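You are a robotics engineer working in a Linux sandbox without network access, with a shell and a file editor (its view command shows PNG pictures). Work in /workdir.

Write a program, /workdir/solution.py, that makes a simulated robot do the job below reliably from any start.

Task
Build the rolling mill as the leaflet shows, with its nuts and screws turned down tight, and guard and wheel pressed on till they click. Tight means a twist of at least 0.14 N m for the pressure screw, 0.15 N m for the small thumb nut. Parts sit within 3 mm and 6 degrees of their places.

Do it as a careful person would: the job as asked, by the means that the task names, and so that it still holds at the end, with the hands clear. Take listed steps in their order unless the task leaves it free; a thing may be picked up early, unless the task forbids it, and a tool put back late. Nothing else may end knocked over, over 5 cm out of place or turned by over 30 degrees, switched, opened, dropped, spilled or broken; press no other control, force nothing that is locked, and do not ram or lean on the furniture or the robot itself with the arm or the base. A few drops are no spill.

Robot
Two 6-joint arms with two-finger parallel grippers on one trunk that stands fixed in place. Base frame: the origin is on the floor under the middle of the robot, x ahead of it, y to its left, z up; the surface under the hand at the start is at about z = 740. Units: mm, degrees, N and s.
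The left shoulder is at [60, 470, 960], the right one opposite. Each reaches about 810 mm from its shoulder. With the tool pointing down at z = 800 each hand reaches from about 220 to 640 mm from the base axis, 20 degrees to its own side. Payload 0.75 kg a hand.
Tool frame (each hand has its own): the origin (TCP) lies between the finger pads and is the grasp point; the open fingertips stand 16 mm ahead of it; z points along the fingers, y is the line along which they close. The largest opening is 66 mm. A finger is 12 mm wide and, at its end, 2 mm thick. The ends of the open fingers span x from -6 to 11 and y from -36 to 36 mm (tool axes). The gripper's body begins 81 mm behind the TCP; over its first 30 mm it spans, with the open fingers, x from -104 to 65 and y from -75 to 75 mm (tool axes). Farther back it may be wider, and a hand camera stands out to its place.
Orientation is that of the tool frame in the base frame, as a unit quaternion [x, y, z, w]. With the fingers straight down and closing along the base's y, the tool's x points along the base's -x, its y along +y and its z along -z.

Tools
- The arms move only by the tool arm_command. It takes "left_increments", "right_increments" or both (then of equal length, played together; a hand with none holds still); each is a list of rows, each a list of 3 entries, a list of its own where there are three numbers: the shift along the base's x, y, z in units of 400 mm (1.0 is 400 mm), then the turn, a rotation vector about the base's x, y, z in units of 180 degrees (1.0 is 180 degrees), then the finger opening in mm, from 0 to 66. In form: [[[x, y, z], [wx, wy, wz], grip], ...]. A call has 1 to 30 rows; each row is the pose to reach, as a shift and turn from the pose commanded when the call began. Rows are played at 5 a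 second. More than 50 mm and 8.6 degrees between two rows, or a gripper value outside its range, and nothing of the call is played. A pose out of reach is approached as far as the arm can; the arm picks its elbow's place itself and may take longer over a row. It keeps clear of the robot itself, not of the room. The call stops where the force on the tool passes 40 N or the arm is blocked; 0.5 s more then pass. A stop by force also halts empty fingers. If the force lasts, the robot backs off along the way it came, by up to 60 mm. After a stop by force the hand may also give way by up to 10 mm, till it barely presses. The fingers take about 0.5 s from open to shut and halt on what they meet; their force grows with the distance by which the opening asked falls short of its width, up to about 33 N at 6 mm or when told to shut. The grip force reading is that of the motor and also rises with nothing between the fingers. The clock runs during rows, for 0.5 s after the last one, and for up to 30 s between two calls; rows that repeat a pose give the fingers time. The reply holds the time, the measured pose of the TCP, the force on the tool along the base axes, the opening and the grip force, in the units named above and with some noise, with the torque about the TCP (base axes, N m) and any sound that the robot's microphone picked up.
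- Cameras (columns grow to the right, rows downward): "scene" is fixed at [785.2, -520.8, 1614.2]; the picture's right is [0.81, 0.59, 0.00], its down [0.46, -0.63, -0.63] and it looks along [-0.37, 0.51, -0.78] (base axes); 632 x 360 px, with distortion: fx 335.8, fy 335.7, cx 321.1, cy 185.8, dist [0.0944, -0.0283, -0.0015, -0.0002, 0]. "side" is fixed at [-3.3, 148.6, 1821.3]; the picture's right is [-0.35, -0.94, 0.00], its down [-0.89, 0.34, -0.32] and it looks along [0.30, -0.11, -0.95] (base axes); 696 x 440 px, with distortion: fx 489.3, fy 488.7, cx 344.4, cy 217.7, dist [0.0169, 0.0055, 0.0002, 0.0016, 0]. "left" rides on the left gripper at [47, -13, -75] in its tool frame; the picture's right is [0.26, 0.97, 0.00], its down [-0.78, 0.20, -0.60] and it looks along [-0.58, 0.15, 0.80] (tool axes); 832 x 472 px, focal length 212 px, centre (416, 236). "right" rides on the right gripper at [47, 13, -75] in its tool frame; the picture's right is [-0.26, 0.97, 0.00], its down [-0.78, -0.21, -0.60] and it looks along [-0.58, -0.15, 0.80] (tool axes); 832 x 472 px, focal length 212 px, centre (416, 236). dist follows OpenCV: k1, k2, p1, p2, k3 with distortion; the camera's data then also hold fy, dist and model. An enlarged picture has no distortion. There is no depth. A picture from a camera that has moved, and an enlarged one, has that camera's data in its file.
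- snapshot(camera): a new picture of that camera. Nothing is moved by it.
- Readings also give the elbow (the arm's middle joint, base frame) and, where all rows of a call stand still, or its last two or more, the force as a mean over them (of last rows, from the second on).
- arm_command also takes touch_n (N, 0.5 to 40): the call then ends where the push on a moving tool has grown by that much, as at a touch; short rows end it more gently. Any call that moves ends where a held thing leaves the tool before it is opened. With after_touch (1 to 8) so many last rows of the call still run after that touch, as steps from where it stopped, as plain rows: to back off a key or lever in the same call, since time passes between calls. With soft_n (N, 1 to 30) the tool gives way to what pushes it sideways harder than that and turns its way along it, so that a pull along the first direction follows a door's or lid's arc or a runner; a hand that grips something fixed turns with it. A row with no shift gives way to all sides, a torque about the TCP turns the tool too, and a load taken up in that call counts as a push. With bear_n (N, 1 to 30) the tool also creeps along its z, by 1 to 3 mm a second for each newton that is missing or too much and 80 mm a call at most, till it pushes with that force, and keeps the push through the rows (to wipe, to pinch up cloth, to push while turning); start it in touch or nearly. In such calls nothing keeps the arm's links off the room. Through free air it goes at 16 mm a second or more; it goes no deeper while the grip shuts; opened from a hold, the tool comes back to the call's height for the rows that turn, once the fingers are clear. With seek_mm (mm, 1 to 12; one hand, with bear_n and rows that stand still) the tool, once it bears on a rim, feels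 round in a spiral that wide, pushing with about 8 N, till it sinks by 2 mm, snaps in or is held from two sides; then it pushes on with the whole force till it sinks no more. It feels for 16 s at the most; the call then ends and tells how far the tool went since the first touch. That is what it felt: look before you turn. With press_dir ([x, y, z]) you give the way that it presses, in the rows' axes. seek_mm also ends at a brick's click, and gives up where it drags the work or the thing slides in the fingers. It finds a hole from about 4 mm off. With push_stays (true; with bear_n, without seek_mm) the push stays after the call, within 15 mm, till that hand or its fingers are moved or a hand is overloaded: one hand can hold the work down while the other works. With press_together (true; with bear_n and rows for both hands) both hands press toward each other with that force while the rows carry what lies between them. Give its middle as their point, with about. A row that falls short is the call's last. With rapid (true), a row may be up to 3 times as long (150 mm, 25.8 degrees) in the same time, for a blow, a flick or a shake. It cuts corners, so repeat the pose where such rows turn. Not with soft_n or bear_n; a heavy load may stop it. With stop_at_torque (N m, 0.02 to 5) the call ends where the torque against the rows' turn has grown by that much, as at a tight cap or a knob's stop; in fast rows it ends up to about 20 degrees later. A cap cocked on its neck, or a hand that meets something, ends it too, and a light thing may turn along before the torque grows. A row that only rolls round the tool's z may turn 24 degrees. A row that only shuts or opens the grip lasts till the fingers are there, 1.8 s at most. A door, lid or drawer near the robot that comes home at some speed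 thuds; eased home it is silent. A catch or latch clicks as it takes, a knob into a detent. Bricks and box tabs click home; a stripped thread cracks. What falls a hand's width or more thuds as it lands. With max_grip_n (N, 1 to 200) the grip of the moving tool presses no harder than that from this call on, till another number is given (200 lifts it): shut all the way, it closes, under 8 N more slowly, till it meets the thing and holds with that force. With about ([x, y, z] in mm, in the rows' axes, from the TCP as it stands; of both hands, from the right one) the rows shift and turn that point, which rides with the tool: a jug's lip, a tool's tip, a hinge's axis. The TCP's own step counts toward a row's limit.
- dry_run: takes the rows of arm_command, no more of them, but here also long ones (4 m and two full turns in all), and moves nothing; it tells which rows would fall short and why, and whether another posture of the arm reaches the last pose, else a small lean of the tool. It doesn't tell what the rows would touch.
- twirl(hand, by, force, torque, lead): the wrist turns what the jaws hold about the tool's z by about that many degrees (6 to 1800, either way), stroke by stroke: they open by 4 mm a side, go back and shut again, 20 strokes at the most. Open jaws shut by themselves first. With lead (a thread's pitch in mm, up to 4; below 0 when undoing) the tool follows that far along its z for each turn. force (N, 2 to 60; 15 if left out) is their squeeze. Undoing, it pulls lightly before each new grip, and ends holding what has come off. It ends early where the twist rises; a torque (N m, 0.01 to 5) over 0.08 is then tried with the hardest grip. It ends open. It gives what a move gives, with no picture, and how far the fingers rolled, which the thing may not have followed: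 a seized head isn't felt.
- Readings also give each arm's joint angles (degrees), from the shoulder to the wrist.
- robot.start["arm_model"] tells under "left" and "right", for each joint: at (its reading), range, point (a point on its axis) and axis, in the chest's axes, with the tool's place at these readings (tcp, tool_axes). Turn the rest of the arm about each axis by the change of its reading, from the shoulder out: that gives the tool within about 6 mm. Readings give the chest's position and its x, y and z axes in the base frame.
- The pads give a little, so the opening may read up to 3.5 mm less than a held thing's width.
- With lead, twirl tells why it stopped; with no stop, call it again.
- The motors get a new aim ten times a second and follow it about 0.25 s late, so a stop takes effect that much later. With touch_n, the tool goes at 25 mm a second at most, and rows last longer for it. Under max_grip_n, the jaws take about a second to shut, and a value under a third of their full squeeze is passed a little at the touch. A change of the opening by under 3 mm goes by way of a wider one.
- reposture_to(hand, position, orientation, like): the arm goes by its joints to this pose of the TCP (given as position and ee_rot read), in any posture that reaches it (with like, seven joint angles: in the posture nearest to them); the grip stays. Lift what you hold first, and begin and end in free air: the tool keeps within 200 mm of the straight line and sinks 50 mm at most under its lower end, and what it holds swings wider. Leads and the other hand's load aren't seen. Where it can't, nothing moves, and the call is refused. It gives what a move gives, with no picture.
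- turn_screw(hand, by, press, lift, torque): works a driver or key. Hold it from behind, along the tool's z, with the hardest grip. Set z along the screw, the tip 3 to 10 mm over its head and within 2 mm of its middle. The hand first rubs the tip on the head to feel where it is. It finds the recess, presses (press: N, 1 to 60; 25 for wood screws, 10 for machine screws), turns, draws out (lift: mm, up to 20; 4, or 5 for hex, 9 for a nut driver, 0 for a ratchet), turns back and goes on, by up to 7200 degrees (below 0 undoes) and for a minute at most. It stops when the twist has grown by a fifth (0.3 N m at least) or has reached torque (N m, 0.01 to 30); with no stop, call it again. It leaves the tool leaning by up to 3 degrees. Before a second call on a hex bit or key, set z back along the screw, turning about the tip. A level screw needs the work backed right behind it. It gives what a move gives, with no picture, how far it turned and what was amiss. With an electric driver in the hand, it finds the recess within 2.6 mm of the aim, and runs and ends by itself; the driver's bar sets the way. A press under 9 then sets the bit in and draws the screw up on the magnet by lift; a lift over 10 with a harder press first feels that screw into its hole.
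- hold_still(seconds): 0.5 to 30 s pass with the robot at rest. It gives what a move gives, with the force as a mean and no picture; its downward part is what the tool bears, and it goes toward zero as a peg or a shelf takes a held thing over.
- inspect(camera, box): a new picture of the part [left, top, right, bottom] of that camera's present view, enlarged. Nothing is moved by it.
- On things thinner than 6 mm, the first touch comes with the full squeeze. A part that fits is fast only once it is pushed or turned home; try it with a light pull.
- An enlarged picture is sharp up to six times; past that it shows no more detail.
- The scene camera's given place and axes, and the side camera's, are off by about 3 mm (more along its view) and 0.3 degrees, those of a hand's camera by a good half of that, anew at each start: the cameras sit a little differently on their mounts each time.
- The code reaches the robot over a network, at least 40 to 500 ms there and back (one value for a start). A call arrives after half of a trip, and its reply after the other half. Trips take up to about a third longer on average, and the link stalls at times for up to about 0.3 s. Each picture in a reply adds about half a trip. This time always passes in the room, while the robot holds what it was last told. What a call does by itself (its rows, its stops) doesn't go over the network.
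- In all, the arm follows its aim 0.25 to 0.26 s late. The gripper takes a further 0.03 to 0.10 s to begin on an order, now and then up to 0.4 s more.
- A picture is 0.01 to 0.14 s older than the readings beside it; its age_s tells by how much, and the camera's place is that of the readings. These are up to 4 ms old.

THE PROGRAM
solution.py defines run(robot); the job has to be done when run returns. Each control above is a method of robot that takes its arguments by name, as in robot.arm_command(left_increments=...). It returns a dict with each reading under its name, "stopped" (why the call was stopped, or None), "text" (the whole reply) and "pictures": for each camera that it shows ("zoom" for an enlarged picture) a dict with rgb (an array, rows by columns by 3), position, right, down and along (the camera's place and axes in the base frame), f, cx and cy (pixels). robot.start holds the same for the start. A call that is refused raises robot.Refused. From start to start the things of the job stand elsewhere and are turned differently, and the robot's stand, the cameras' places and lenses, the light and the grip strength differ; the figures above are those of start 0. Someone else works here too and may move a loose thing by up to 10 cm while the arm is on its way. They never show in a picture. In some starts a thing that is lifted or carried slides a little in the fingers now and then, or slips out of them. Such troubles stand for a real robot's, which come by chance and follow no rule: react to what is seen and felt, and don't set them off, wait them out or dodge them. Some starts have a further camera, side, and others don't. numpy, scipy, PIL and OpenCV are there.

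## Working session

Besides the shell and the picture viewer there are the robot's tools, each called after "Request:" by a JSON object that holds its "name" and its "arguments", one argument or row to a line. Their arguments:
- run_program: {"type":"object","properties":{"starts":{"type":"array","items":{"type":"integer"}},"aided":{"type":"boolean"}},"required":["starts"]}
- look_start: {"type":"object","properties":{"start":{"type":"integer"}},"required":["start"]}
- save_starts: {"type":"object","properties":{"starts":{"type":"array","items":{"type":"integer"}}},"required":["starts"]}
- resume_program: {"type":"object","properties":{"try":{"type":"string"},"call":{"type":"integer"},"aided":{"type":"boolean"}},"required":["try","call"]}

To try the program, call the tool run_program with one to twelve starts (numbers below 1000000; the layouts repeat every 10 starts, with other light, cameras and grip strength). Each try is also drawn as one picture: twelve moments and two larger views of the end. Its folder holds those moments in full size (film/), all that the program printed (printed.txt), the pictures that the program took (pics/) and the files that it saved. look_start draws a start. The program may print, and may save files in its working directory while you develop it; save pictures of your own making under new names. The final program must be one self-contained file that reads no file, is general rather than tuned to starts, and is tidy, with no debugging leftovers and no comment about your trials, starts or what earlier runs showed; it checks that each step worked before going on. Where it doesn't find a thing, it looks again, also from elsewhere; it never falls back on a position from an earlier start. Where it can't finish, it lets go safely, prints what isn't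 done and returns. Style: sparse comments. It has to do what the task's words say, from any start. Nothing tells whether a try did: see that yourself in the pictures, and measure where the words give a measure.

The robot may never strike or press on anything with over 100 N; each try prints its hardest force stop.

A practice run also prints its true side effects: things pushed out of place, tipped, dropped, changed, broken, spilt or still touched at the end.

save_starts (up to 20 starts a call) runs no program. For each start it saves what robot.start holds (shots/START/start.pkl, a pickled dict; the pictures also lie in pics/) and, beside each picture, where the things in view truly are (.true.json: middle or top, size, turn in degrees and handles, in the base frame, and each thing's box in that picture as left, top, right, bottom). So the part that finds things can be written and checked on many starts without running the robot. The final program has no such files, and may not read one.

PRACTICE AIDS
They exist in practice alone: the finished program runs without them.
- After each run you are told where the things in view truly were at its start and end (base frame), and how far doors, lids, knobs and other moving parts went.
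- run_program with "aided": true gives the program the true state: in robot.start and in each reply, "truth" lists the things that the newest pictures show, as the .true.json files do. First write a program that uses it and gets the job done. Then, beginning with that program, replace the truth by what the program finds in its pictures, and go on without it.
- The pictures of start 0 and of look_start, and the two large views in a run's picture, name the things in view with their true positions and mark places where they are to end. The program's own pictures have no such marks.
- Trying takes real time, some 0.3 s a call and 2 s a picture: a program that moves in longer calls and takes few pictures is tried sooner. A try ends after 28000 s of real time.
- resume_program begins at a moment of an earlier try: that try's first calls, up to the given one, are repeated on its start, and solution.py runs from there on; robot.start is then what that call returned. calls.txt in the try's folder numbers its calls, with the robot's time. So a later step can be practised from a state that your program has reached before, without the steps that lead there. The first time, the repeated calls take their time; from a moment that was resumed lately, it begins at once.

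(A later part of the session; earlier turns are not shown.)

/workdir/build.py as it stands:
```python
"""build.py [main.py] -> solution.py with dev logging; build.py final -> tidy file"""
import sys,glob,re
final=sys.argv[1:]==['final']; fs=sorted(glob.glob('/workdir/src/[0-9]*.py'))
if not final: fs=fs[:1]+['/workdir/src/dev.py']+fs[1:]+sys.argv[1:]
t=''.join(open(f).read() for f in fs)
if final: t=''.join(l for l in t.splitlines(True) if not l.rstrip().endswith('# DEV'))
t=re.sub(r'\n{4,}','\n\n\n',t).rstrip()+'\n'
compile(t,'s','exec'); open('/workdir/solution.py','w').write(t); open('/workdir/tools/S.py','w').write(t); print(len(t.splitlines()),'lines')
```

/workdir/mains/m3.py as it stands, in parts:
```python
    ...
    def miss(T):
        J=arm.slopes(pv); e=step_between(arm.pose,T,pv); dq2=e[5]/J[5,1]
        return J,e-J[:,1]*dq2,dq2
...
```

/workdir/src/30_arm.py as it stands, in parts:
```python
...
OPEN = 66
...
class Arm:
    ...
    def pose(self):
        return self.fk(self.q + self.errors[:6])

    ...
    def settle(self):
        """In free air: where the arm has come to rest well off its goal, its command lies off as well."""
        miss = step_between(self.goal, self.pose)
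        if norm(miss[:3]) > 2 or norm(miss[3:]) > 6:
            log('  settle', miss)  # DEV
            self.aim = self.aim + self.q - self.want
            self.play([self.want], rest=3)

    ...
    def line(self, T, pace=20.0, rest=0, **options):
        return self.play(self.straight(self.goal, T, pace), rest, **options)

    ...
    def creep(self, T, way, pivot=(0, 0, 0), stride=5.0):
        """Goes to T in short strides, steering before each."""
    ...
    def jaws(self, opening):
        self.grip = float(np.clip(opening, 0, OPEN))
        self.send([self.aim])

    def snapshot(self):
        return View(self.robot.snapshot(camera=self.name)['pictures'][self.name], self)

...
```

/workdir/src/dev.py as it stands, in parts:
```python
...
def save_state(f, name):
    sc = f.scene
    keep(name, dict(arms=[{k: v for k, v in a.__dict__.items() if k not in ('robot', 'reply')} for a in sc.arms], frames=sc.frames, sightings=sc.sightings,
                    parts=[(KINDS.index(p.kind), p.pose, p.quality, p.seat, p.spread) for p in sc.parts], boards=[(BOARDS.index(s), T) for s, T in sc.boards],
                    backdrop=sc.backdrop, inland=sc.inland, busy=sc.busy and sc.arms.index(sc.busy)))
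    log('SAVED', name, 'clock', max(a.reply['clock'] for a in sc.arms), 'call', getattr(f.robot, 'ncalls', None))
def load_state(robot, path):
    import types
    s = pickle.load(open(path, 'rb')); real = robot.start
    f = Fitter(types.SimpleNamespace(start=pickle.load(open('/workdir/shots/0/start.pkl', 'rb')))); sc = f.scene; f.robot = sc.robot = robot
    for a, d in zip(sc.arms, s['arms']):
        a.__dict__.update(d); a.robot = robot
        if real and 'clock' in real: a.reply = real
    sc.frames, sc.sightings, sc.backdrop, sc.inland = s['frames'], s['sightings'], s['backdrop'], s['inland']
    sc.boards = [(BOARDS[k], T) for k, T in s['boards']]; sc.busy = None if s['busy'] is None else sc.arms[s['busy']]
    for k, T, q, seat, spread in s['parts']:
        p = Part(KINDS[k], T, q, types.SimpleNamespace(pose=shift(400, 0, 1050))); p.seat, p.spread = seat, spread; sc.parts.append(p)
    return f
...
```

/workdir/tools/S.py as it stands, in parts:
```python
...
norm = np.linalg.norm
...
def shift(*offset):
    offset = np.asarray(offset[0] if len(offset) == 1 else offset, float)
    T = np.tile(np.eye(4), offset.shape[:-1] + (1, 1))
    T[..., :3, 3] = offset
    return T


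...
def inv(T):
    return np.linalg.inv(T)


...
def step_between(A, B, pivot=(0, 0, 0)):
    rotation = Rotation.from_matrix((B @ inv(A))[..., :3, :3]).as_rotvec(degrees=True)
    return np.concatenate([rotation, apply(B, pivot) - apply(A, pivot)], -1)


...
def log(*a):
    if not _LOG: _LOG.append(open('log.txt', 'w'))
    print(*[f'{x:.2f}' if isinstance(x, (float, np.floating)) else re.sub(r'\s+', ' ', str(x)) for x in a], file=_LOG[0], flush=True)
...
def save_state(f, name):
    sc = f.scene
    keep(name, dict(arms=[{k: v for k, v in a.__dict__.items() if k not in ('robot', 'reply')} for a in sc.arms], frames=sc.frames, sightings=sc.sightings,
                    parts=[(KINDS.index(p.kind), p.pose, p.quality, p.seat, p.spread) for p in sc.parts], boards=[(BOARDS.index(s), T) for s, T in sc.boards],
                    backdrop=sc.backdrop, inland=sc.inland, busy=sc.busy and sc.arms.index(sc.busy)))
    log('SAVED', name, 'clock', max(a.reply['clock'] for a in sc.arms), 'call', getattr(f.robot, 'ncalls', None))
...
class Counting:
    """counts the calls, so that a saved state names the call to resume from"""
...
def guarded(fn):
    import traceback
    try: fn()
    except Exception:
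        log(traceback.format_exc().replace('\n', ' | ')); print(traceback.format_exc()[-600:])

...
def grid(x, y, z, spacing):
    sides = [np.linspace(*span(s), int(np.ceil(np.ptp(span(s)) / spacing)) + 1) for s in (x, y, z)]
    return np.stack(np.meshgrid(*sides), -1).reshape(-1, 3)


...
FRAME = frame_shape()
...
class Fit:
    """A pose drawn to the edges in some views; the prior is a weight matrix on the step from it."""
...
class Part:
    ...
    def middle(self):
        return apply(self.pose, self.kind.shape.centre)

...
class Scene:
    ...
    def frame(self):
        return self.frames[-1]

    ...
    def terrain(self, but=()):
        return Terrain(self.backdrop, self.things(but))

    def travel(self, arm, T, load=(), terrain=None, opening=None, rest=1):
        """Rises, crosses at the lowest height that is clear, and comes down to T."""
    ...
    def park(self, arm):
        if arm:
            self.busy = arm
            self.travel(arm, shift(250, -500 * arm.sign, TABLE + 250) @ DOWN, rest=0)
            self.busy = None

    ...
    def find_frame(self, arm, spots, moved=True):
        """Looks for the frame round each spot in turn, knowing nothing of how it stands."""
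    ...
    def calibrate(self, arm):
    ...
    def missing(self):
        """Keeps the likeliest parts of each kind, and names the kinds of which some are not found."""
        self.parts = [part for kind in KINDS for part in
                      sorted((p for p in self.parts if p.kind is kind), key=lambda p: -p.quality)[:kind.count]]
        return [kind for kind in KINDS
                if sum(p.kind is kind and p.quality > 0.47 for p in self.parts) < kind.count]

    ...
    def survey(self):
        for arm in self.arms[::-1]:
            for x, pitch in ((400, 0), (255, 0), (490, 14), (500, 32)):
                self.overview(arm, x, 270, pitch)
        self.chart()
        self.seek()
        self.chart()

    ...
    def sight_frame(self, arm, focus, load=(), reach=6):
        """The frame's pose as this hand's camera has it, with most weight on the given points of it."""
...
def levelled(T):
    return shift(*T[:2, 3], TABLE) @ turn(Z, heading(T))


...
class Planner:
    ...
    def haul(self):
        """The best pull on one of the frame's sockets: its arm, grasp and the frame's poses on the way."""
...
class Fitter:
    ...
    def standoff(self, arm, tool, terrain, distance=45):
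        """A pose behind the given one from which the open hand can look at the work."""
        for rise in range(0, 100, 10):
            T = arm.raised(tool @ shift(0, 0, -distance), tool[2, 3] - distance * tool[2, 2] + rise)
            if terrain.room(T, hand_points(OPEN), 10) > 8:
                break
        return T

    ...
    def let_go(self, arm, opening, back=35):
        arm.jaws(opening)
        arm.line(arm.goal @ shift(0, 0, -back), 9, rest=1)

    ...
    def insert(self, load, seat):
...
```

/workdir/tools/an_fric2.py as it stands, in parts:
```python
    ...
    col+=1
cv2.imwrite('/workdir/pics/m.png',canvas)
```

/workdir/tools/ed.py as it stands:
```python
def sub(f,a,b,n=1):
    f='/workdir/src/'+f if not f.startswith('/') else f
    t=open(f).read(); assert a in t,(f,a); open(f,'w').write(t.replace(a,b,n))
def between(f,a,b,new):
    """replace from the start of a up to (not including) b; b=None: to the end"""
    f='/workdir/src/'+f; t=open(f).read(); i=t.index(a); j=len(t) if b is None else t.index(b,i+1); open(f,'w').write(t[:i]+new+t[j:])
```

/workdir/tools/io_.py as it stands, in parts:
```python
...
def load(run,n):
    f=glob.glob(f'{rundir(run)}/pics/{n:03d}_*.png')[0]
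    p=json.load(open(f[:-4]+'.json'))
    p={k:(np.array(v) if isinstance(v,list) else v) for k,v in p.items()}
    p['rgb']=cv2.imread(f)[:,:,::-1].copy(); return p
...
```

Request:
{"name": "resume_program", "arguments": {
  "try": "016_start16",
  "call": 156
}}

```text
start 16: the program ran to its end; ended at 281 s after 28 calls; force stops 0; side effects: none; picture: runs/019_start16/film.png
truly, at the start (base frame, mm): mill frame middle [398.0, -74.0, 810.0], turned 90.0 degrees; long roller middle [519.0, 212.0, 773.0], turned -2.0 degrees; short roller middle [583.0, 224.0, 773.0], turned -2.0 degrees; half bearing middle [411.0, 129.0, 757.0], turned 173.0 degrees; double bearing middle [407.0, 203.0, 765.0], turned -123.0 degrees; half bearing middle [456.0, 285.0, 757.0], turned -92.0 degrees; feed table middle [483.0, -261.0, 782.0], turned 47.0 degrees; cheek yoke middle [608.0, -229.0, 758.0], turned -173.0 degrees; half bearing middle [511.0, 335.0, 754.0], turned 161.0 degrees; double bearing middle [304.0, 53.0, 756.0], turned -26.0 degrees; half bearing middle [384.0, 287.0, 757.0], turned -92.0 degrees; feed table middle [565.0, -87.0, 773.0], turned -71.0 degrees; cheek yoke middle [367.0, -420.0, 758.0], turned -111.0 degrees; pressure screw middle [294.0, -347.0, 770.0], turned 147.0 degrees; small thumb nut middle [650.0, -328.0, 747.0], turned 149.0 degrees; small thumb nut middle [483.0, -417.0, 756.0], turned 91.0 degrees
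truly, at the end (base frame, mm): mill frame middle [385.0, -77.0, 810.0], turned 91.0 degrees; long roller middle [519.0, 212.0, 773.0], turned -2.0 degrees; short roller middle [583.0, 224.0, 773.0], turned -2.0 degrees; half bearing middle [411.0, 129.0, 757.0], turned 173.0 degrees; double bearing middle [407.0, 203.0, 765.0], turned -123.0 degrees; half bearing middle [456.0, 285.0, 757.0], turned -92.0 degrees; feed table middle [483.0, -261.0, 782.0], turned 47.0 degrees; cheek yoke middle [608.0, -229.0, 758.0], turned -173.0 degrees; half bearing middle [511.0, 335.0, 754.0], turned 161.0 degrees; double bearing middle [304.0, 53.0, 756.0], turned -26.0 degrees; half bearing middle [384.0, 287.0, 757.0], turned -92.0 degrees; feed table middle [565.0, -87.0, 773.0], turned -71.0 degrees; cheek yoke middle [367.0, -420.0, 758.0], turned -111.0 degrees; pressure screw middle [294.0, -347.0, 770.0], turned 147.0 degrees; small thumb nut middle [650.0, -328.0, 747.0], turned 149.0 degrees; small thumb nut middle [483.0, -417.0, 756.0], turned 91.0 degrees
Traceback (most recent call last):
  File "solution.py", line 142, in guarded
    try: fn()
         ~~^^
  File "solution.py", line 1872, in go
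    for seat in step: f.insert(f.fetch(seat),seat)
                               ~~~~~~~^^^^^^
  File "solution.py", line 1824, in fetch
    return self.pick(arm, part, planner.at_seat(arm, seat, terrain).cost)
           ~~~~~~~~~^^^^^^^^^^^^^^^^^^^^^^^^^^^^^^^^^^^^^^^^^^^^^^^^^^^^^
  File "solution.py", line 1704, in pick
    raise Trouble(f'there is no grasp for the {kind.name}')
<run_path>.Trouble: there is no grasp for the half bearing
```

```bash
cd /workdir; tools/L 19
```

```text
haul 22.24 stay [163.88] right [345.3 -51.64] 89.01 tilt 22.00 0.93 []
 frame 0.79 0.67 [ 0.97 -0.24 0.44 -0.7 1.28 1.16]
 creep [ 0.22 -0.01 -0.17 0.47 -0.22 1.66] [ -8.8 -13.2 3.4]
 creep [ 0.22 0.29 -0.23 -0.53 -0.8 1.78] [ -7.3 -12.5 4.2]
 creep [ 0.21 0.36 -0.16 -0.77 -0.13 0.55] [ -6.9 -12.9 4.8]
 creep [ 0.2 0.42 -0.11 -0.53 0.11 0.73] [ -7.9 -12.6 4.1]
 socket gap 27.80
 pull 2 ahead 0.00 short 13.79 [-1.04 -0.37 0.2 12.82 -6.59 2.95] [ 23.4 19.7 -22.4] 28.10
 pull 3 ahead 8.00 short 13.01 [-1.1 -0.87 -0.6 11.63 -8.81 6.65] [ 25.8 12. -20.4] 28.10
STOP right 248.80 stopped in row 4 (right hand): the held thing left the tool; the commanded pose is now the measured one [-3. -4.8 -0.6]
 pull 4 ahead 16.00 short -17.03 [ 0.24 -0.3 0.22 -16.65 3.64 12.91] [-3. -4.8 -0.6] 0.00
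 pull 5 ahead 4.08 short -1.94 [ 1.34 -0.48 -0.23 -0.85 6.19 22.28] [-2.3 -3.3 -7.8] 0.00
 settle [ 1.26 -0.5 -0.3 2.73 5.54 9.05]
find [0.77, 0.77, 0.77, 0.72, 0.72, 0.72]
SAVED hauled clock 263.20 call 178
route half bearing 2.53 left seat 227.90
 examine half bearing 0.55 [0.57 0.71 0.01 0.96] [-162.25 57.41 -11.1 -0.46 0.64 -9.96]
 examine long roller 0.36 [0.56 0.61 0.19 1. ] [ 4.08 2.67 -2.46 -5.95 8.9 -0.75]
 examine half bearing 0.79 [0.86 0.99 0.08 0.89] [ -4.34 -10.64 -0.75 -2.79 -1.44 -2.6 ]
Traceback (most recent call last): | File "solution.py", line 142, in guarded | try: fn() | ~~^^ | File "solution.py", line 1872, in go | for seat in step: f.insert(f.fetch(seat),seat) | ~~~~~~~^^^^^^ | File "s
```

```bash
cd /workdir; cat > tools/ov.py <<'EOF'
"""ov.py RUN[:START] cols width n n n -> pics/m.png (overlays)"""
import sys,glob,cv2,numpy as np
r=sys.argv[1].split(':'); d=glob.glob(f'/workdir/runs/{int(r[0]):03d}_start{r[1] if r[1:] else "*"}')[0]; cols,w=int(sys.argv[2]),int(sys.argv[3])
ims=[]
for n in sys.argv[4:]:
    f=glob.glob(f'{d}/pics/{int(n[1:]):03d}_*.png')[0] if n[0]=='p' else sorted(glob.glob(f'{d}/film/*'))[int(n[1:])] if n[0]=='f' else f'{d}/o{int(n):03d}.jpg'
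    im=cv2.imread(f); im=cv2.resize(im,(w,w*472//832),interpolation=cv2.INTER_AREA); cv2.putText(im,n,(4,16),0,.55,(0,255,255),1); ims.append(im)
while len(ims)%cols: ims.append(0*ims[0])
cv2.imwrite('/workdir/pics/m.png',np.vstack([np.hstack(ims[i:i+cols]) for i in range(0,len(ims),cols)]))
EOF
ls runs/019_start16/; python3 tools/ov.py 19 2 640 2 3 4 5
cat > mains/sv.py <<'EOF'


def run(robot):
    f=Fitter(Counting(robot)); sc=f.scene
    def go():
        for arm in sc.arms: sc.park(arm)
        spots=[(480,30),(400,30),(580,30)]
        for arm in sc.arms:
            sc.find_frame(arm,spots,moved=not sc.frames); sc.calibrate(arm); spots=[sc.frame[:2,3]]+spots
        sc.survey(); log('missing',[k.name for k in sc.missing()],[(p.kind.name[:5],p.middle.round(),round(float(p.quality),2)) for p in sc.parts])
        save_state(f,'surveyed')
    guarded(go)
EOF
python3 build.py mains/sv.py
```

```text
calls.txt
film
film.png
hauled.pkl
log.txt
o001.jpg
o002.jpg
o003.jpg
o004.jpg
o005.jpg
pics
printed.txt
solution.py
1876 lines
```

View /workdir/pics/m.png

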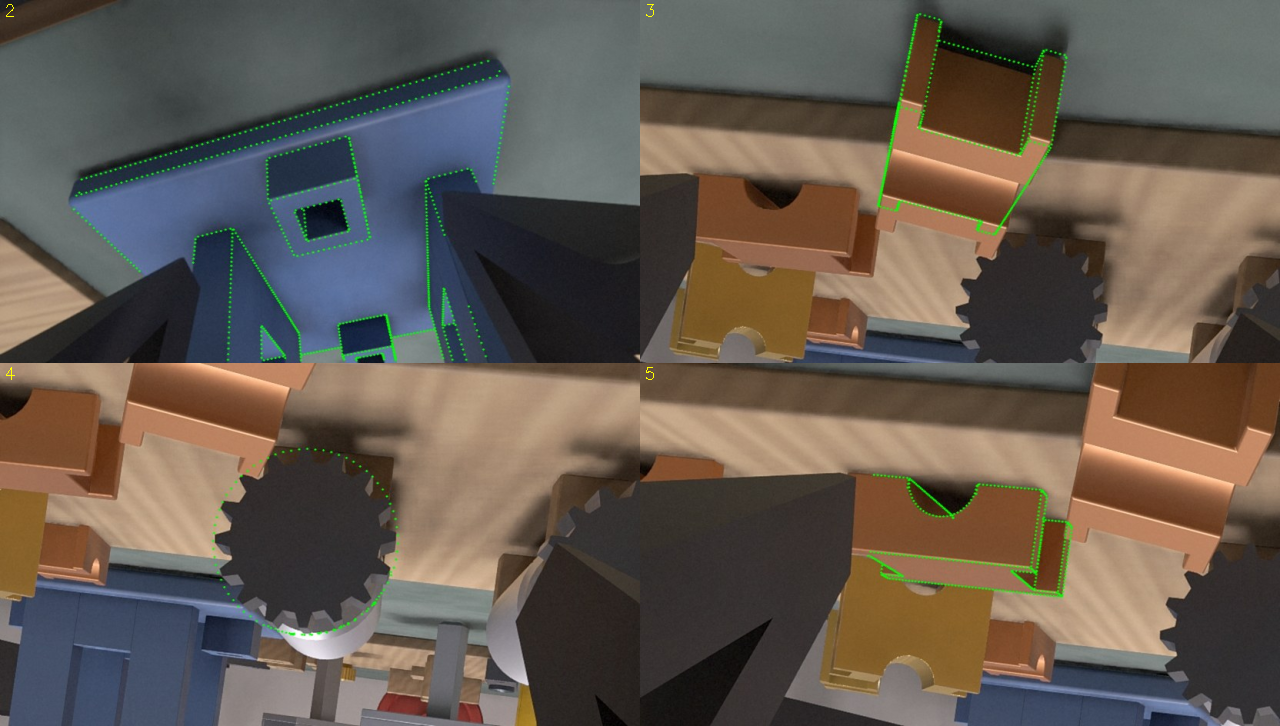

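Request:
{"name": "run_program", "arguments": {
  "starts": [20,21,22,23,24,25,26,27,28,29]
}}

```text
start 20: the program ran to its end; ended at 378 s after 291 calls; force stops 0; side effects: none; picture: runs/020_start20/film.png
truly, at the start (base frame, mm): mill frame middle [461.0, 80.0, 810.0], turned 145.0 degrees; long roller middle [509.0, 310.0, 773.0], turned 0.0 degrees; short roller middle [572.0, 324.0, 773.0], turned 0.0 degrees; half bearing middle [308.0, 93.0, 748.0], turned 89.0 degrees; double bearing middle [305.0, 309.0, 756.0], turned 80.0 degrees; half bearing middle [443.0, 380.0, 757.0], turned -90.0 degrees; feed table middle [491.0, -158.0, 782.0], turned -84.0 degrees; cheek yoke middle [440.0, -267.0, 766.0], turned -90.0 degrees; half bearing middle [329.0, 247.0, 753.0], turned 180.0 degrees; double bearing middle [334.0, 489.0, 756.0], turned -56.0 degrees; half bearing middle [371.0, 380.0, 757.0], turned -90.0 degrees; feed table middle [438.0, -407.0, 773.0], turned 33.0 degrees; cheek yoke middle [440.0, -319.0, 766.0], turned -90.0 degrees; pressure screw middle [313.0, -259.0, 770.0], turned 175.0 degrees; small thumb nut middle [382.0, -188.0, 756.0], turned 75.0 degrees; small thumb nut middle [364.0, -448.0, 747.0], turned 85.0 degrees
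truly, at the end (base frame, mm): mill frame middle [461.0, 80.0, 810.0], turned 145.0 degrees; long roller middle [509.0, 310.0, 773.0], turned 0.0 degrees; short roller middle [572.0, 324.0, 773.0], turned 0.0 degrees; half bearing middle [308.0, 93.0, 748.0], turned 89.0 degrees; double bearing middle [305.0, 309.0, 756.0], turned 80.0 degrees; half bearing middle [443.0, 380.0, 757.0], turned -90.0 degrees; feed table middle [491.0, -158.0, 782.0], turned -84.0 degrees; cheek yoke middle [440.0, -267.0, 766.0], turned -90.0 degrees; half bearing middle [329.0, 247.0, 753.0], turned 180.0 degrees; double bearing middle [334.0, 489.0, 756.0], turned -56.0 degrees; half bearing middle [371.0, 380.0, 757.0], turned -90.0 degrees; feed table middle [438.0, -407.0, 773.0], turned 33.0 degrees; cheek yoke middle [440.0, -319.0, 766.0], turned -90.0 degrees; pressure screw middle [313.0, -259.0, 770.0], turned 175.0 degrees; small thumb nut middle [382.0, -188.0, 756.0], turned 75.0 degrees; small thumb nut middle [364.0, -448.0, 747.0], turned 85.0 degrees

start 21: the program ran to its end; ended at 157 s after 114 calls; force stops 0; side effects: none; picture: runs/020_start21/film.png
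truly, at the start (base frame, mm): mill frame middle [490.0, 60.0, 810.0], turned -90.0 degrees; long roller middle [516.0, 329.0, 773.0], turned -3.0 degrees; short roller middle [580.0, 339.0, 773.0], turned -3.0 degrees; half bearing middle [436.0, 303.0, 757.0], turned 79.0 degrees; double bearing middle [371.0, 219.0, 762.0], turned 151.0 degrees; half bearing middle [454.0, 403.0, 757.0], turned -93.0 degrees; feed table middle [354.0, -11.0, 773.0], turned 26.0 degrees; cheek yoke middle [424.0, -146.0, 758.0], turned -120.0 degrees; half bearing middle [546.0, 177.0, 748.0], turned 7.0 degrees; double bearing middle [470.0, 480.0, 752.0], turned -93.0 degrees; half bearing middle [382.0, 407.0, 757.0], turned -93.0 degrees; feed table middle [316.0, -389.0, 773.0], turned -164.0 degrees; cheek yoke middle [604.0, -397.0, 749.0], turned 75.0 degrees; pressure screw middle [598.0, -2.0, 770.0], turned -94.0 degrees; small thumb nut middle [454.0, -417.0, 747.0], turned -103.0 degrees; small thumb nut middle [629.0, -220.0, 751.0], turned -79.0 degrees
truly, at the end (base frame, mm): mill frame middle [490.0, 60.0, 810.0], turned -90.0 degrees; long roller middle [516.0, 329.0, 773.0], turned -3.0 degrees; short roller middle [580.0, 339.0, 773.0], turned -3.0 degrees; half bearing middle [436.0, 303.0, 757.0], turned 79.0 degrees; double bearing middle [371.0, 219.0, 762.0], turned 151.0 degrees; half bearing middle [454.0, 403.0, 757.0], turned -93.0 degrees; feed table middle [354.0, -11.0, 773.0], turned 26.0 degrees; cheek yoke middle [424.0, -146.0, 758.0], turned -120.0 degrees; half bearing middle [546.0, 177.0, 748.0], turned 7.0 degrees; double bearing middle [470.0, 480.0, 752.0], turned -93.0 degrees; half bearing middle [382.0, 407.0, 757.0], turned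 -93.0 degrees; feed table middle [316.0, -389.0, 773.0], turned -164.0 degrees; cheek yoke middle [604.0, -397.0, 749.0], turned 75.0 degrees; pressure screw middle [598.0, -2.0, 770.0], turned -94.0 degrees; small thumb nut middle [454.0, -417.0, 747.0], turned -103.0 degrees; small thumb nut middle [629.0, -220.0, 751.0], turned -79.0 degrees

start 22: the program ran to its end; ended at 143 s after 112 calls; force stops 0; side effects: none; picture: runs/020_start22/film.png
truly, at the start (base frame, mm): mill frame middle [526.0, 96.0, 810.0], turned -95.0 degrees; long roller middle [509.0, 310.0, 773.0], turned 0.0 degrees; short roller middle [572.0, 324.0, 773.0], turned 0.0 degrees; half bearing middle [665.0, 345.0, 748.0], turned 151.0 degrees; double bearing middle [465.0, 456.0, 752.0], turned 78.0 degrees; half bearing middle [443.0, 380.0, 757.0], turned -90.0 degrees; feed table middle [497.0, -150.0, 782.0], turned 15.0 degrees; cheek yoke middle [470.0, -67.0, 749.0], turned -89.0 degrees; half bearing middle [394.0, 121.0, 748.0], turned 62.0 degrees; double bearing middle [352.0, 286.0, 765.0], turned -163.0 degrees; half bearing middle [371.0, 380.0, 757.0], turned -90.0 degrees; feed table middle [327.0, -386.0, 773.0], turned -94.0 degrees; cheek yoke middle [434.0, -367.0, 749.0], turned 104.0 degrees; pressure screw middle [560.0, -48.0, 770.0], turned -111.0 degrees; small thumb nut middle [339.0, 159.0, 747.0], turned 166.0 degrees; small thumb nut middle [664.0, -184.0, 747.0], turned -125.0 degrees
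truly, at the end (base frame, mm): mill frame middle [526.0, 96.0, 810.0], turned -95.0 degrees; long roller middle [509.0, 310.0, 773.0], turned 0.0 degrees; short roller middle [572.0, 324.0, 773.0], turned 0.0 degrees; half bearing middle [665.0, 345.0, 748.0], turned 151.0 degrees; double bearing middle [465.0, 456.0, 752.0], turned 78.0 degrees; half bearing middle [443.0, 380.0, 757.0], turned -90.0 degrees; feed table middle [497.0, -150.0, 782.0], turned 15.0 degrees; cheek yoke middle [470.0, -67.0, 749.0], turned -89.0 degrees; half bearing middle [394.0, 121.0, 748.0], turned 62.0 degrees; double bearing middle [352.0, 286.0, 765.0], turned -163.0 degrees; half bearing middle [371.0, 380.0, 757.0], turned -90.0 degrees; feed table middle [327.0, -386.0, 773.0], turned -94.0 degrees; cheek yoke middle [434.0, -367.0, 749.0], turned 104.0 degrees; pressure screw middle [560.0, -48.0, 770.0], turned -111.0 degrees; small thumb nut middle [339.0, 159.0, 747.0], turned 166.0 degrees; small thumb nut middle [664.0, -184.0, 747.0], turned -125.0 degrees

start 23: the program ran to its end; ended at 123 s after 95 calls; force stops 0; side effects: none; picture: runs/020_start23/film.png
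truly, at the start (base frame, mm): mill frame middle [592.0, -21.0, 810.0], turned 90.0 degrees; long roller middle [559.0, 260.0, 773.0], turned 0.0 degrees; short roller middle [622.0, 274.0, 773.0], turned 0.0 degrees; half bearing middle [445.0, 124.0, 748.0], turned -179.0 degrees; double bearing middle [651.0, 162.0, 765.0], turned -168.0 degrees; half bearing middle [493.0, 330.0, 757.0], turned -90.0 degrees; feed table middle [412.0, -12.0, 773.0], turned 62.0 degrees; cheek yoke middle [632.0, -444.0, 749.0], turned 70.0 degrees; half bearing middle [396.0, 246.0, 757.0], turned 87.0 degrees; double bearing middle [348.0, 138.0, 756.0], turned 22.0 degrees; half bearing middle [421.0, 330.0, 757.0], turned -90.0 degrees; feed table middle [547.0, -246.0, 782.0], turned -21.0 degrees; cheek yoke middle [458.0, -383.0, 762.0], turned -24.0 degrees; pressure screw middle [397.0, 75.0, 770.0], turned 87.0 degrees; small thumb nut middle [389.0, -83.0, 747.0], turned -175.0 degrees; small thumb nut middle [465.0, -130.0, 749.0], turned -153.0 degrees
truly, at the end (base frame, mm): mill frame middle [592.0, -21.0, 810.0], turned 90.0 degrees; long roller middle [559.0, 260.0, 773.0], turned 0.0 degrees; short roller middle [622.0, 274.0, 773.0], turned 0.0 degrees; half bearing middle [445.0, 124.0, 748.0], turned -179.0 degrees; double bearing middle [651.0, 162.0, 765.0], turned -168.0 degrees; half bearing middle [493.0, 330.0, 757.0], turned -90.0 degrees; feed table middle [412.0, -12.0, 773.0], turned 62.0 degrees; cheek yoke middle [632.0, -444.0, 749.0], turned 70.0 degrees; half bearing middle [396.0, 246.0, 757.0], turned 87.0 degrees; double bearing middle [348.0, 138.0, 756.0], turned 22.0 degrees; half bearing middle [421.0, 330.0, 757.0], turned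 -90.0 degrees; feed table middle [547.0, -246.0, 782.0], turned -21.0 degrees; cheek yoke middle [458.0, -383.0, 762.0], turned -24.0 degrees; pressure screw middle [397.0, 75.0, 770.0], turned 87.0 degrees; small thumb nut middle [389.0, -83.0, 747.0], turned -175.0 degrees; small thumb nut middle [465.0, -130.0, 749.0], turned -153.0 degrees

start 24: the program ran to its end; ended at 183 s after 135 calls; force stops 0; side effects: none; picture: runs/020_start24/film.png
truly, at the start (base frame, mm): mill frame middle [535.0, -43.0, 810.0], turned -88.0 degrees; long roller middle [527.0, 214.0, 773.0], turned -3.0 degrees; short roller middle [591.0, 225.0, 773.0], turned -3.0 degrees; half bearing middle [530.0, 67.0, 748.0], turned -102.0 degrees; double bearing middle [415.0, 80.0, 756.0], turned 129.0 degrees; half bearing middle [465.0, 288.0, 757.0], turned -93.0 degrees; feed table middle [385.0, -288.0, 782.0], turned -52.0 degrees; cheek yoke middle [440.0, -367.0, 766.0], turned -90.0 degrees; half bearing middle [587.0, 120.0, 757.0], turned -70.0 degrees; double bearing middle [310.0, 25.0, 756.0], turned -98.0 degrees; half bearing middle [393.0, 291.0, 757.0], turned -93.0 degrees; feed table middle [506.0, -537.0, 773.0], turned -16.0 degrees; cheek yoke middle [341.0, -435.0, 758.0], turned -44.0 degrees; pressure screw middle [422.0, -207.0, 779.0], turned -157.0 degrees; small thumb nut middle [347.0, -77.0, 747.0], turned -6.0 degrees; small thumb nut middle [613.0, -356.0, 756.0], turned 73.0 degrees
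truly, at the end (base frame, mm): mill frame middle [535.0, -43.0, 810.0], turned -88.0 degrees; long roller middle [527.0, 214.0, 773.0], turned -3.0 degrees; short roller middle [591.0, 225.0, 773.0], turned -3.0 degrees; half bearing middle [530.0, 67.0, 748.0], turned -102.0 degrees; double bearing middle [415.0, 80.0, 756.0], turned 129.0 degrees; half bearing middle [465.0, 288.0, 757.0], turned -93.0 degrees; feed table middle [385.0, -288.0, 782.0], turned -52.0 degrees; cheek yoke middle [440.0, -367.0, 766.0], turned -90.0 degrees; half bearing middle [587.0, 120.0, 757.0], turned -70.0 degrees; double bearing middle [310.0, 25.0, 756.0], turned -98.0 degrees; half bearing middle [393.0, 291.0, 757.0], turned -93.0 degrees; feed table middle [506.0, -537.0, 773.0], turned -16.0 degrees; cheek yoke middle [341.0, -435.0, 758.0], turned -44.0 degrees; pressure screw middle [422.0, -207.0, 779.0], turned -157.0 degrees; small thumb nut middle [347.0, -77.0, 747.0], turned -6.0 degrees; small thumb nut middle [613.0, -356.0, 756.0], turned 73.0 degrees

start 25: the program ran to its end; ended at 197 s after 140 calls; force stops 0; side effects: none; picture: runs/020_start25/film.png
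truly, at the start (base frame, mm): mill frame middle [427.0, 41.0, 810.0], turned 98.0 degrees; long roller middle [459.0, 260.0, 773.0], turned 0.0 degrees; short roller middle [522.0, 274.0, 773.0], turned 0.0 degrees; half bearing middle [277.0, -68.0, 748.0], turned -101.0 degrees; double bearing middle [475.0, 407.0, 752.0], turned 64.0 degrees; half bearing middle [393.0, 330.0, 757.0], turned -90.0 degrees; feed table middle [634.0, -247.0, 773.0], turned 8.0 degrees; cheek yoke middle [310.0, -437.0, 749.0], turned -64.0 degrees; half bearing middle [406.0, 423.0, 748.0], turned -173.0 degrees; double bearing middle [562.0, 79.0, 756.0], turned -101.0 degrees; half bearing middle [321.0, 330.0, 757.0], turned -90.0 degrees; feed table middle [423.0, -287.0, 782.0], turned 162.0 degrees; cheek yoke middle [400.0, -113.0, 749.0], turned -84.0 degrees; pressure screw middle [551.0, -98.0, 770.0], turned 50.0 degrees; small thumb nut middle [685.0, -350.0, 747.0], turned 14.0 degrees; small thumb nut middle [272.0, -119.0, 747.0], turned 1.0 degrees
truly, at the end (base frame, mm): mill frame middle [427.0, 41.0, 810.0], turned 98.0 degrees; long roller middle [459.0, 260.0, 773.0], turned 0.0 degrees; short roller middle [522.0, 274.0, 773.0], turned 0.0 degrees; half bearing middle [277.0, -68.0, 748.0], turned -101.0 degrees; double bearing middle [475.0, 407.0, 752.0], turned 64.0 degrees; half bearing middle [393.0, 330.0, 757.0], turned -90.0 degrees; feed table middle [634.0, -247.0, 773.0], turned 8.0 degrees; cheek yoke middle [310.0, -437.0, 749.0], turned -64.0 degrees; half bearing middle [406.0, 423.0, 748.0], turned -173.0 degrees; double bearing middle [562.0, 79.0, 756.0], turned -101.0 degrees; half bearing middle [321.0, 330.0, 757.0], turned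 -90.0 degrees; feed table middle [423.0, -287.0, 782.0], turned 162.0 degrees; cheek yoke middle [400.0, -113.0, 749.0], turned -84.0 degrees; pressure screw middle [551.0, -98.0, 770.0], turned 50.0 degrees; small thumb nut middle [685.0, -350.0, 747.0], turned 14.0 degrees; small thumb nut middle [272.0, -119.0, 747.0], turned 1.0 degrees

start 26: the program ran to its end; ended at 397 s after 266 calls; force stops 0; side effects: none; picture: runs/020_start26/film.png
truly, at the start (base frame, mm): mill frame middle [398.0, -74.0, 810.0], turned 90.0 degrees; long roller middle [519.0, 212.0, 773.0], turned -2.0 degrees; short roller middle [583.0, 224.0, 773.0], turned -2.0 degrees; half bearing middle [411.0, 129.0, 757.0], turned 173.0 degrees; double bearing middle [407.0, 203.0, 765.0], turned -123.0 degrees; half bearing middle [456.0, 285.0, 757.0], turned -92.0 degrees; feed table middle [483.0, -261.0, 782.0], turned 47.0 degrees; cheek yoke middle [608.0, -229.0, 758.0], turned -173.0 degrees; half bearing middle [511.0, 335.0, 754.0], turned 161.0 degrees; double bearing middle [304.0, 53.0, 756.0], turned -26.0 degrees; half bearing middle [384.0, 287.0, 757.0], turned -92.0 degrees; feed table middle [565.0, -87.0, 773.0], turned -71.0 degrees; cheek yoke middle [367.0, -420.0, 758.0], turned -111.0 degrees; pressure screw middle [294.0, -347.0, 770.0], turned 147.0 degrees; small thumb nut middle [650.0, -328.0, 747.0], turned 149.0 degrees; small thumb nut middle [483.0, -417.0, 756.0], turned 91.0 degrees
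truly, at the end (base frame, mm): mill frame middle [398.0, -74.0, 810.0], turned 90.0 degrees; long roller middle [519.0, 212.0, 773.0], turned -2.0 degrees; short roller middle [583.0, 224.0, 773.0], turned -2.0 degrees; half bearing middle [411.0, 129.0, 757.0], turned 173.0 degrees; double bearing middle [407.0, 203.0, 765.0], turned -123.0 degrees; half bearing middle [456.0, 285.0, 757.0], turned -92.0 degrees; feed table middle [483.0, -261.0, 782.0], turned 47.0 degrees; cheek yoke middle [608.0, -229.0, 758.0], turned -173.0 degrees; half bearing middle [511.0, 335.0, 754.0], turned 161.0 degrees; double bearing middle [304.0, 53.0, 756.0], turned -26.0 degrees; half bearing middle [384.0, 287.0, 757.0], turned -92.0 degrees; feed table middle [565.0, -87.0, 773.0], turned -71.0 degrees; cheek yoke middle [367.0, -420.0, 758.0], turned -111.0 degrees; pressure screw middle [294.0, -347.0, 770.0], turned 147.0 degrees; small thumb nut middle [650.0, -328.0, 747.0], turned 149.0 degrees; small thumb nut middle [483.0, -417.0, 756.0], turned 91.0 degrees

start 27: the program ran to its end; ended at 173 s after 110 calls; force stops 0; side effects: none; picture: runs/020_start27/film.png
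truly, at the start (base frame, mm): mill frame middle [444.0, 112.0, 810.0], turned -93.0 degrees; long roller middle [459.0, 360.0, 773.0], turned 0.0 degrees; short roller middle [522.0, 374.0, 773.0], turned 0.0 degrees; half bearing middle [617.0, 447.0, 748.0], turned -79.0 degrees; double bearing middle [569.0, 240.0, 762.0], turned 22.0 degrees; half bearing middle [393.0, 430.0, 757.0], turned -90.0 degrees; feed table middle [323.0, -141.0, 782.0], turned -133.0 degrees; cheek yoke middle [442.0, -367.0, 749.0], turned -146.0 degrees; half bearing middle [314.0, 382.0, 757.0], turned 128.0 degrees; double bearing middle [395.0, 229.0, 761.0], turned -158.0 degrees; half bearing middle [321.0, 430.0, 757.0], turned -90.0 degrees; feed table middle [281.0, 72.0, 773.0], turned -161.0 degrees; cheek yoke middle [433.0, -135.0, 758.0], turned -160.0 degrees; pressure screw middle [456.0, -52.0, 779.0], turned 55.0 degrees; small thumb nut middle [298.0, -320.0, 747.0], turned 90.0 degrees; small thumb nut middle [487.0, -170.0, 756.0], turned -82.0 degrees
truly, at the end (base frame, mm): mill frame middle [444.0, 112.0, 810.0], turned -93.0 degrees; long roller middle [459.0, 360.0, 773.0], turned 0.0 degrees; short roller middle [522.0, 374.0, 773.0], turned 0.0 degrees; half bearing middle [617.0, 447.0, 748.0], turned -79.0 degrees; double bearing middle [569.0, 240.0, 762.0], turned 22.0 degrees; half bearing middle [393.0, 430.0, 757.0], turned -90.0 degrees; feed table middle [323.0, -141.0, 782.0], turned -133.0 degrees; cheek yoke middle [442.0, -367.0, 749.0], turned -146.0 degrees; half bearing middle [314.0, 382.0, 757.0], turned 128.0 degrees; double bearing middle [395.0, 229.0, 761.0], turned -158.0 degrees; half bearing middle [321.0, 430.0, 757.0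], turned -90.0 degrees; feed table middle [281.0, 72.0, 773.0], turned -161.0 degrees; cheek yoke middle [433.0, -135.0, 758.0], turned -160.0 degrees; pressure screw middle [456.0, -52.0, 779.0], turned 55.0 degrees; small thumb nut middle [298.0, -320.0, 747.0], turned 90.0 degrees; small thumb nut middle [487.0, -170.0, 756.0], turned -82.0 degrees

start 28: the program ran to its end; ended at 155 s after 111 calls; force stops 0; side effects: none; picture: runs/020_start28/film.png
truly, at the start (base frame, mm): mill frame middle [500.0, 56.0, 810.0], turned -118.0 degrees; long roller middle [522.0, 288.0, 773.0], turned 0.0 degrees; short roller middle [585.0, 302.0, 773.0], turned 0.0 degrees; half bearing middle [345.0, 30.0, 748.0], turned -144.0 degrees; double bearing middle [534.0, 444.0, 756.0], turned -77.0 degrees; half bearing middle [456.0, 359.0, 757.0], turned -90.0 degrees; feed table middle [524.0, -113.0, 782.0], turned 109.0 degrees; cheek yoke middle [451.0, -250.0, 765.0], turned -69.0 degrees; half bearing middle [318.0, 147.0, 748.0], turned -12.0 degrees; double bearing middle [315.0, -43.0, 756.0], turned -59.0 degrees; half bearing middle [384.0, 359.0, 757.0], turned -90.0 degrees; feed table middle [571.0, -405.0, 773.0], turned -67.0 degrees; cheek yoke middle [386.0, -408.0, 749.0], turned -124.0 degrees; pressure screw middle [301.0, -235.0, 770.0], turned -166.0 degrees; small thumb nut middle [399.0, -129.0, 756.0], turned 73.0 degrees; small thumb nut middle [326.0, 86.0, 747.0], turned -149.0 degrees
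truly, at the end (base frame, mm): mill frame middle [500.0, 56.0, 810.0], turned -118.0 degrees; long roller middle [522.0, 288.0, 773.0], turned 0.0 degrees; short roller middle [585.0, 302.0, 773.0], turned 0.0 degrees; half bearing middle [345.0, 30.0, 748.0], turned -144.0 degrees; double bearing middle [534.0, 444.0, 756.0], turned -77.0 degrees; half bearing middle [456.0, 359.0, 757.0], turned -90.0 degrees; feed table middle [524.0, -113.0, 782.0], turned 109.0 degrees; cheek yoke middle [451.0, -250.0, 765.0], turned -69.0 degrees; half bearing middle [318.0, 147.0, 748.0], turned -12.0 degrees; double bearing middle [315.0, -43.0, 756.0], turned -59.0 degrees; half bearing middle [384.0, 359.0, 757.0], turned -90.0 degrees; feed table middle [571.0, -405.0, 773.0], turned -67.0 degrees; cheek yoke middle [386.0, -408.0, 749.0], turned -124.0 degrees; pressure screw middle [301.0, -235.0, 770.0], turned -166.0 degrees; small thumb nut middle [399.0, -129.0, 756.0], turned 73.0 degrees; small thumb nut middle [326.0, 86.0, 747.0], turned -149.0 degrees

start 29: the program ran to its end; ended at 140 s after 95 calls; force stops 0; side effects: none; picture: runs/020_start29/film.png
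truly, at the start (base frame, mm): mill frame middle [554.0, 105.0, 810.0], turned 138.0 degrees; long roller middle [559.0, 360.0, 773.0], turned 0.0 degrees; short roller middle [622.0, 374.0, 773.0], turned 0.0 degrees; half bearing middle [388.0, 155.0, 748.0], turned -132.0 degrees; double bearing middle [395.0, 484.0, 762.0], turned 179.0 degrees; half bearing middle [493.0, 430.0, 757.0], turned -90.0 degrees; feed table middle [369.0, -84.0, 773.0], turned -178.0 degrees; cheek yoke middle [675.0, -327.0, 749.0], turned -74.0 degrees; half bearing middle [366.0, 278.0, 748.0], turned 146.0 degrees; double bearing middle [634.0, 506.0, 752.0], turned -91.0 degrees; half bearing middle [421.0, 430.0, 757.0], turned -90.0 degrees; feed table middle [738.0, -174.0, 773.0], turned 139.0 degrees; cheek yoke middle [480.0, -316.0, 755.0], turned 167.0 degrees; pressure screw middle [591.0, -61.0, 779.0], turned 165.0 degrees; small thumb nut middle [401.0, -355.0, 747.0], turned 176.0 degrees; small thumb nut middle [528.0, -371.0, 747.0], turned -25.0 degrees
truly, at the end (base frame, mm): mill frame middle [554.0, 105.0, 810.0], turned 138.0 degrees; long roller middle [559.0, 360.0, 773.0], turned 0.0 degrees; short roller middle [622.0, 374.0, 773.0], turned 0.0 degrees; half bearing middle [388.0, 155.0, 748.0], turned -132.0 degrees; double bearing middle [395.0, 484.0, 762.0], turned 179.0 degrees; half bearing middle [493.0, 430.0, 757.0], turned -90.0 degrees; feed table middle [369.0, -84.0, 773.0], turned -178.0 degrees; cheek yoke middle [675.0, -327.0, 749.0], turned -74.0 degrees; half bearing middle [366.0, 278.0, 748.0], turned 146.0 degrees; double bearing middle [634.0, 506.0, 752.0], turned -91.0 degrees; half bearing middle [421.0, 430.0, 757.0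], turned -90.0 degrees; feed table middle [738.0, -174.0, 773.0], turned 139.0 degrees; cheek yoke middle [480.0, -316.0, 755.0], turned 167.0 degrees; pressure screw middle [591.0, -61.0, 779.0], turned 165.0 degrees; small thumb nut middle [401.0, -355.0, 747.0], turned 176.0 degrees; small thumb nut middle [528.0, -371.0, 747.0], turned -25.0 degrees
```

```bash
cd /workdir; for s in 20 21 22 23 24 25 26 27 28 29; do echo $s $(tools/L 20 $s | grep 'SAVED\|Trace\|STOP\|SHORT\|settle' | tr '\n' ' ') $(tools/L 20 $s | grep -o '^missing [^]]*]'); done
```

```text
20 SAVED surveyed clock 376.10 call 291 missing ['pressure screw']
21 settle [ 0.29 -0.41 0.09 0.1 -0.9 6.33] SAVED surveyed clock 148.70 call 114 missing []
22 SAVED surveyed clock 136.60 call 112 missing []
23 settle [-0.54 -0.09 -0.21 -0.12 1.46 5.86] SAVED surveyed clock 121.70 call 95 missing []
24 settle [-0.48 -0.2 -0.06 -0.06 2.19 6.6 ] SAVED surveyed clock 174.80 call 135 missing []
25 SAVED surveyed clock 193.30 call 140 missing []
26 settle [-0.64 0.07 -0.16 -1.1 1.2 6.69] SAVED surveyed clock 394.70 call 266 missing ['pressure screw']
27 SAVED surveyed clock 164.90 call 110 missing []
28 SAVED surveyed clock 146.90 call 111 missing []
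29 SAVED surveyed clock 135.80 call 95 missing []
```

```bash
cd /workdir
python3 - <<'EOF'
import sys; sys.path.insert(0,'/workdir/tools')
from ed import *
sub('30_arm.py',"norm(miss[:3]) > 2 or norm(miss[3:]) > 6","norm(miss[:3]) > 3 or norm(miss[3:]) > 12")
sub('dev.py',"def load_state(robot, path):\n    import types\n    s = pickle.load(open(path, 'rb')); real = robot.start\n","def load_state(robot, path):\n    import types\n    s = pickle.load(open(path, 'rb')); real = robot.start; robot.ncalls = s.get('ncalls', 0)\n")
sub('dev.py',"backdrop=sc.backdrop,","ncalls=getattr(f.robot, 'ncalls', 0), backdrop=sc.backdrop,")
import pickle
for s,c in zip(range(20,30),(291,114,112,95,135,140,266,110,111,95)):
    p=f'/workdir/runs/020_start{s}/surveyed.pkl'
    d=pickle.load(open(p,'rb')); d['ncalls']=c
    try: pickle.dump(d,open(p,'wb'))
    except Exception as e: print(e)
EOF
cat > mains/t3.py <<'EOF'


def run(robot):
    f=load_state(Counting(robot),'/workdir/runs/020_start26/surveyed.pkl'); sc=f.scene
    def go():
        arm,grasp,frames,_=f.planner.haul()
        grasp=shift(0,0,-1.5)@grasp
        for lift,sgn in ((0,1),(6,-1),(6,1),(11,-1),(11,1)):
            sc.travel(arm,f.standoff(arm,sc.frame@grasp,sc.terrain()),opening=OPEN,rest=3)
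            fit=sc.sight_frame(arm,grasp[:3,3]+grid(60,30,30,99),reach=12)
            T=fit.pose@grasp; arm.grip=44
            arm.line(T@shift(0,0,-28),10,rest=2); arm.creep(T,T[:3,2],stride=8); arm.jaws(0)
            log('LIFT',lift,sgn,arm.gap,arm.reply[arm.name+'_gripper_force']); F=fit.pose
            for d in range(4,45,4):
                ok=arm.line(shift(-d*sgn,0,lift)@T,7,rest=2)
                v=arm.snapshot(); F=Fit(FRAME,F,[v],6).pose
                log(d,'lag',(arm.pose-T)[:3,3],'F',arm.force,'frame',step_between(fit.pose,F),'slip',(inv(F)@v.tool)[:3,3]-grasp[:3,3],arm.gap)
                if not ok: break
            arm.line(arm.pose,6,rest=1); f.let_go(arm,44); sc.frames.append(levelled(F))
    guarded(go)
EOF
python3 build.py mains/t3.py
```

```text
1884 lines
```

Request:
{"name": "resume_program", "arguments": {
  "try": "020_start26",
  "call": 266
}}

```text
start 26: the program ran to its end; ended at 550 s after 154 calls; force stops 3, the hardest at 40 N; side effects: none; picture: runs/021_start26/film.png
truly, at the start (base frame, mm): mill frame middle [398.0, -74.0, 810.0], turned 90.0 degrees; long roller middle [519.0, 212.0, 773.0], turned -2.0 degrees; short roller middle [583.0, 224.0, 773.0], turned -2.0 degrees; half bearing middle [411.0, 129.0, 757.0], turned 173.0 degrees; double bearing middle [407.0, 203.0, 765.0], turned -123.0 degrees; half bearing middle [456.0, 285.0, 757.0], turned -92.0 degrees; feed table middle [483.0, -261.0, 782.0], turned 47.0 degrees; cheek yoke middle [608.0, -229.0, 758.0], turned -173.0 degrees; half bearing middle [511.0, 335.0, 754.0], turned 161.0 degrees; double bearing middle [304.0, 53.0, 756.0], turned -26.0 degrees; half bearing middle [384.0, 287.0, 757.0], turned -92.0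 degrees; feed table middle [565.0, -87.0, 773.0], turned -71.0 degrees; cheek yoke middle [367.0, -420.0, 758.0], turned -111.0 degrees; pressure screw middle [294.0, -347.0, 770.0], turned 147.0 degrees; small thumb nut middle [650.0, -328.0, 747.0], turned 149.0 degrees; small thumb nut middle [483.0, -417.0, 756.0], turned 91.0 degrees
truly, at the end (base frame, mm): mill frame middle [382.0, -83.0, 810.0], turned 96.0 degrees; long roller middle [519.0, 212.0, 773.0], turned -2.0 degrees; short roller middle [583.0, 224.0, 773.0], turned -2.0 degrees; half bearing middle [411.0, 129.0, 757.0], turned 173.0 degrees; double bearing middle [407.0, 203.0, 765.0], turned -123.0 degrees; half bearing middle [456.0, 285.0, 757.0], turned -92.0 degrees; feed table middle [483.0, -261.0, 782.0], turned 47.0 degrees; cheek yoke middle [608.0, -229.0, 758.0], turned -173.0 degrees; half bearing middle [511.0, 335.0, 754.0], turned 161.0 degrees; double bearing middle [304.0, 53.0, 756.0], turned -26.0 degrees; half bearing middle [384.0, 287.0, 757.0], turned -92.0 degrees; feed table middle [565.0, -87.0, 773.0], turned -71.0 degrees; cheek yoke middle [367.0, -420.0, 758.0], turned -111.0 degrees; pressure screw middle [294.0, -347.0, 770.0], turned 147.0 degrees; small thumb nut middle [650.0, -328.0, 747.0], turned 149.0 degrees; small thumb nut middle [483.0, -417.0, 756.0], turned 91.0 degrees
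```

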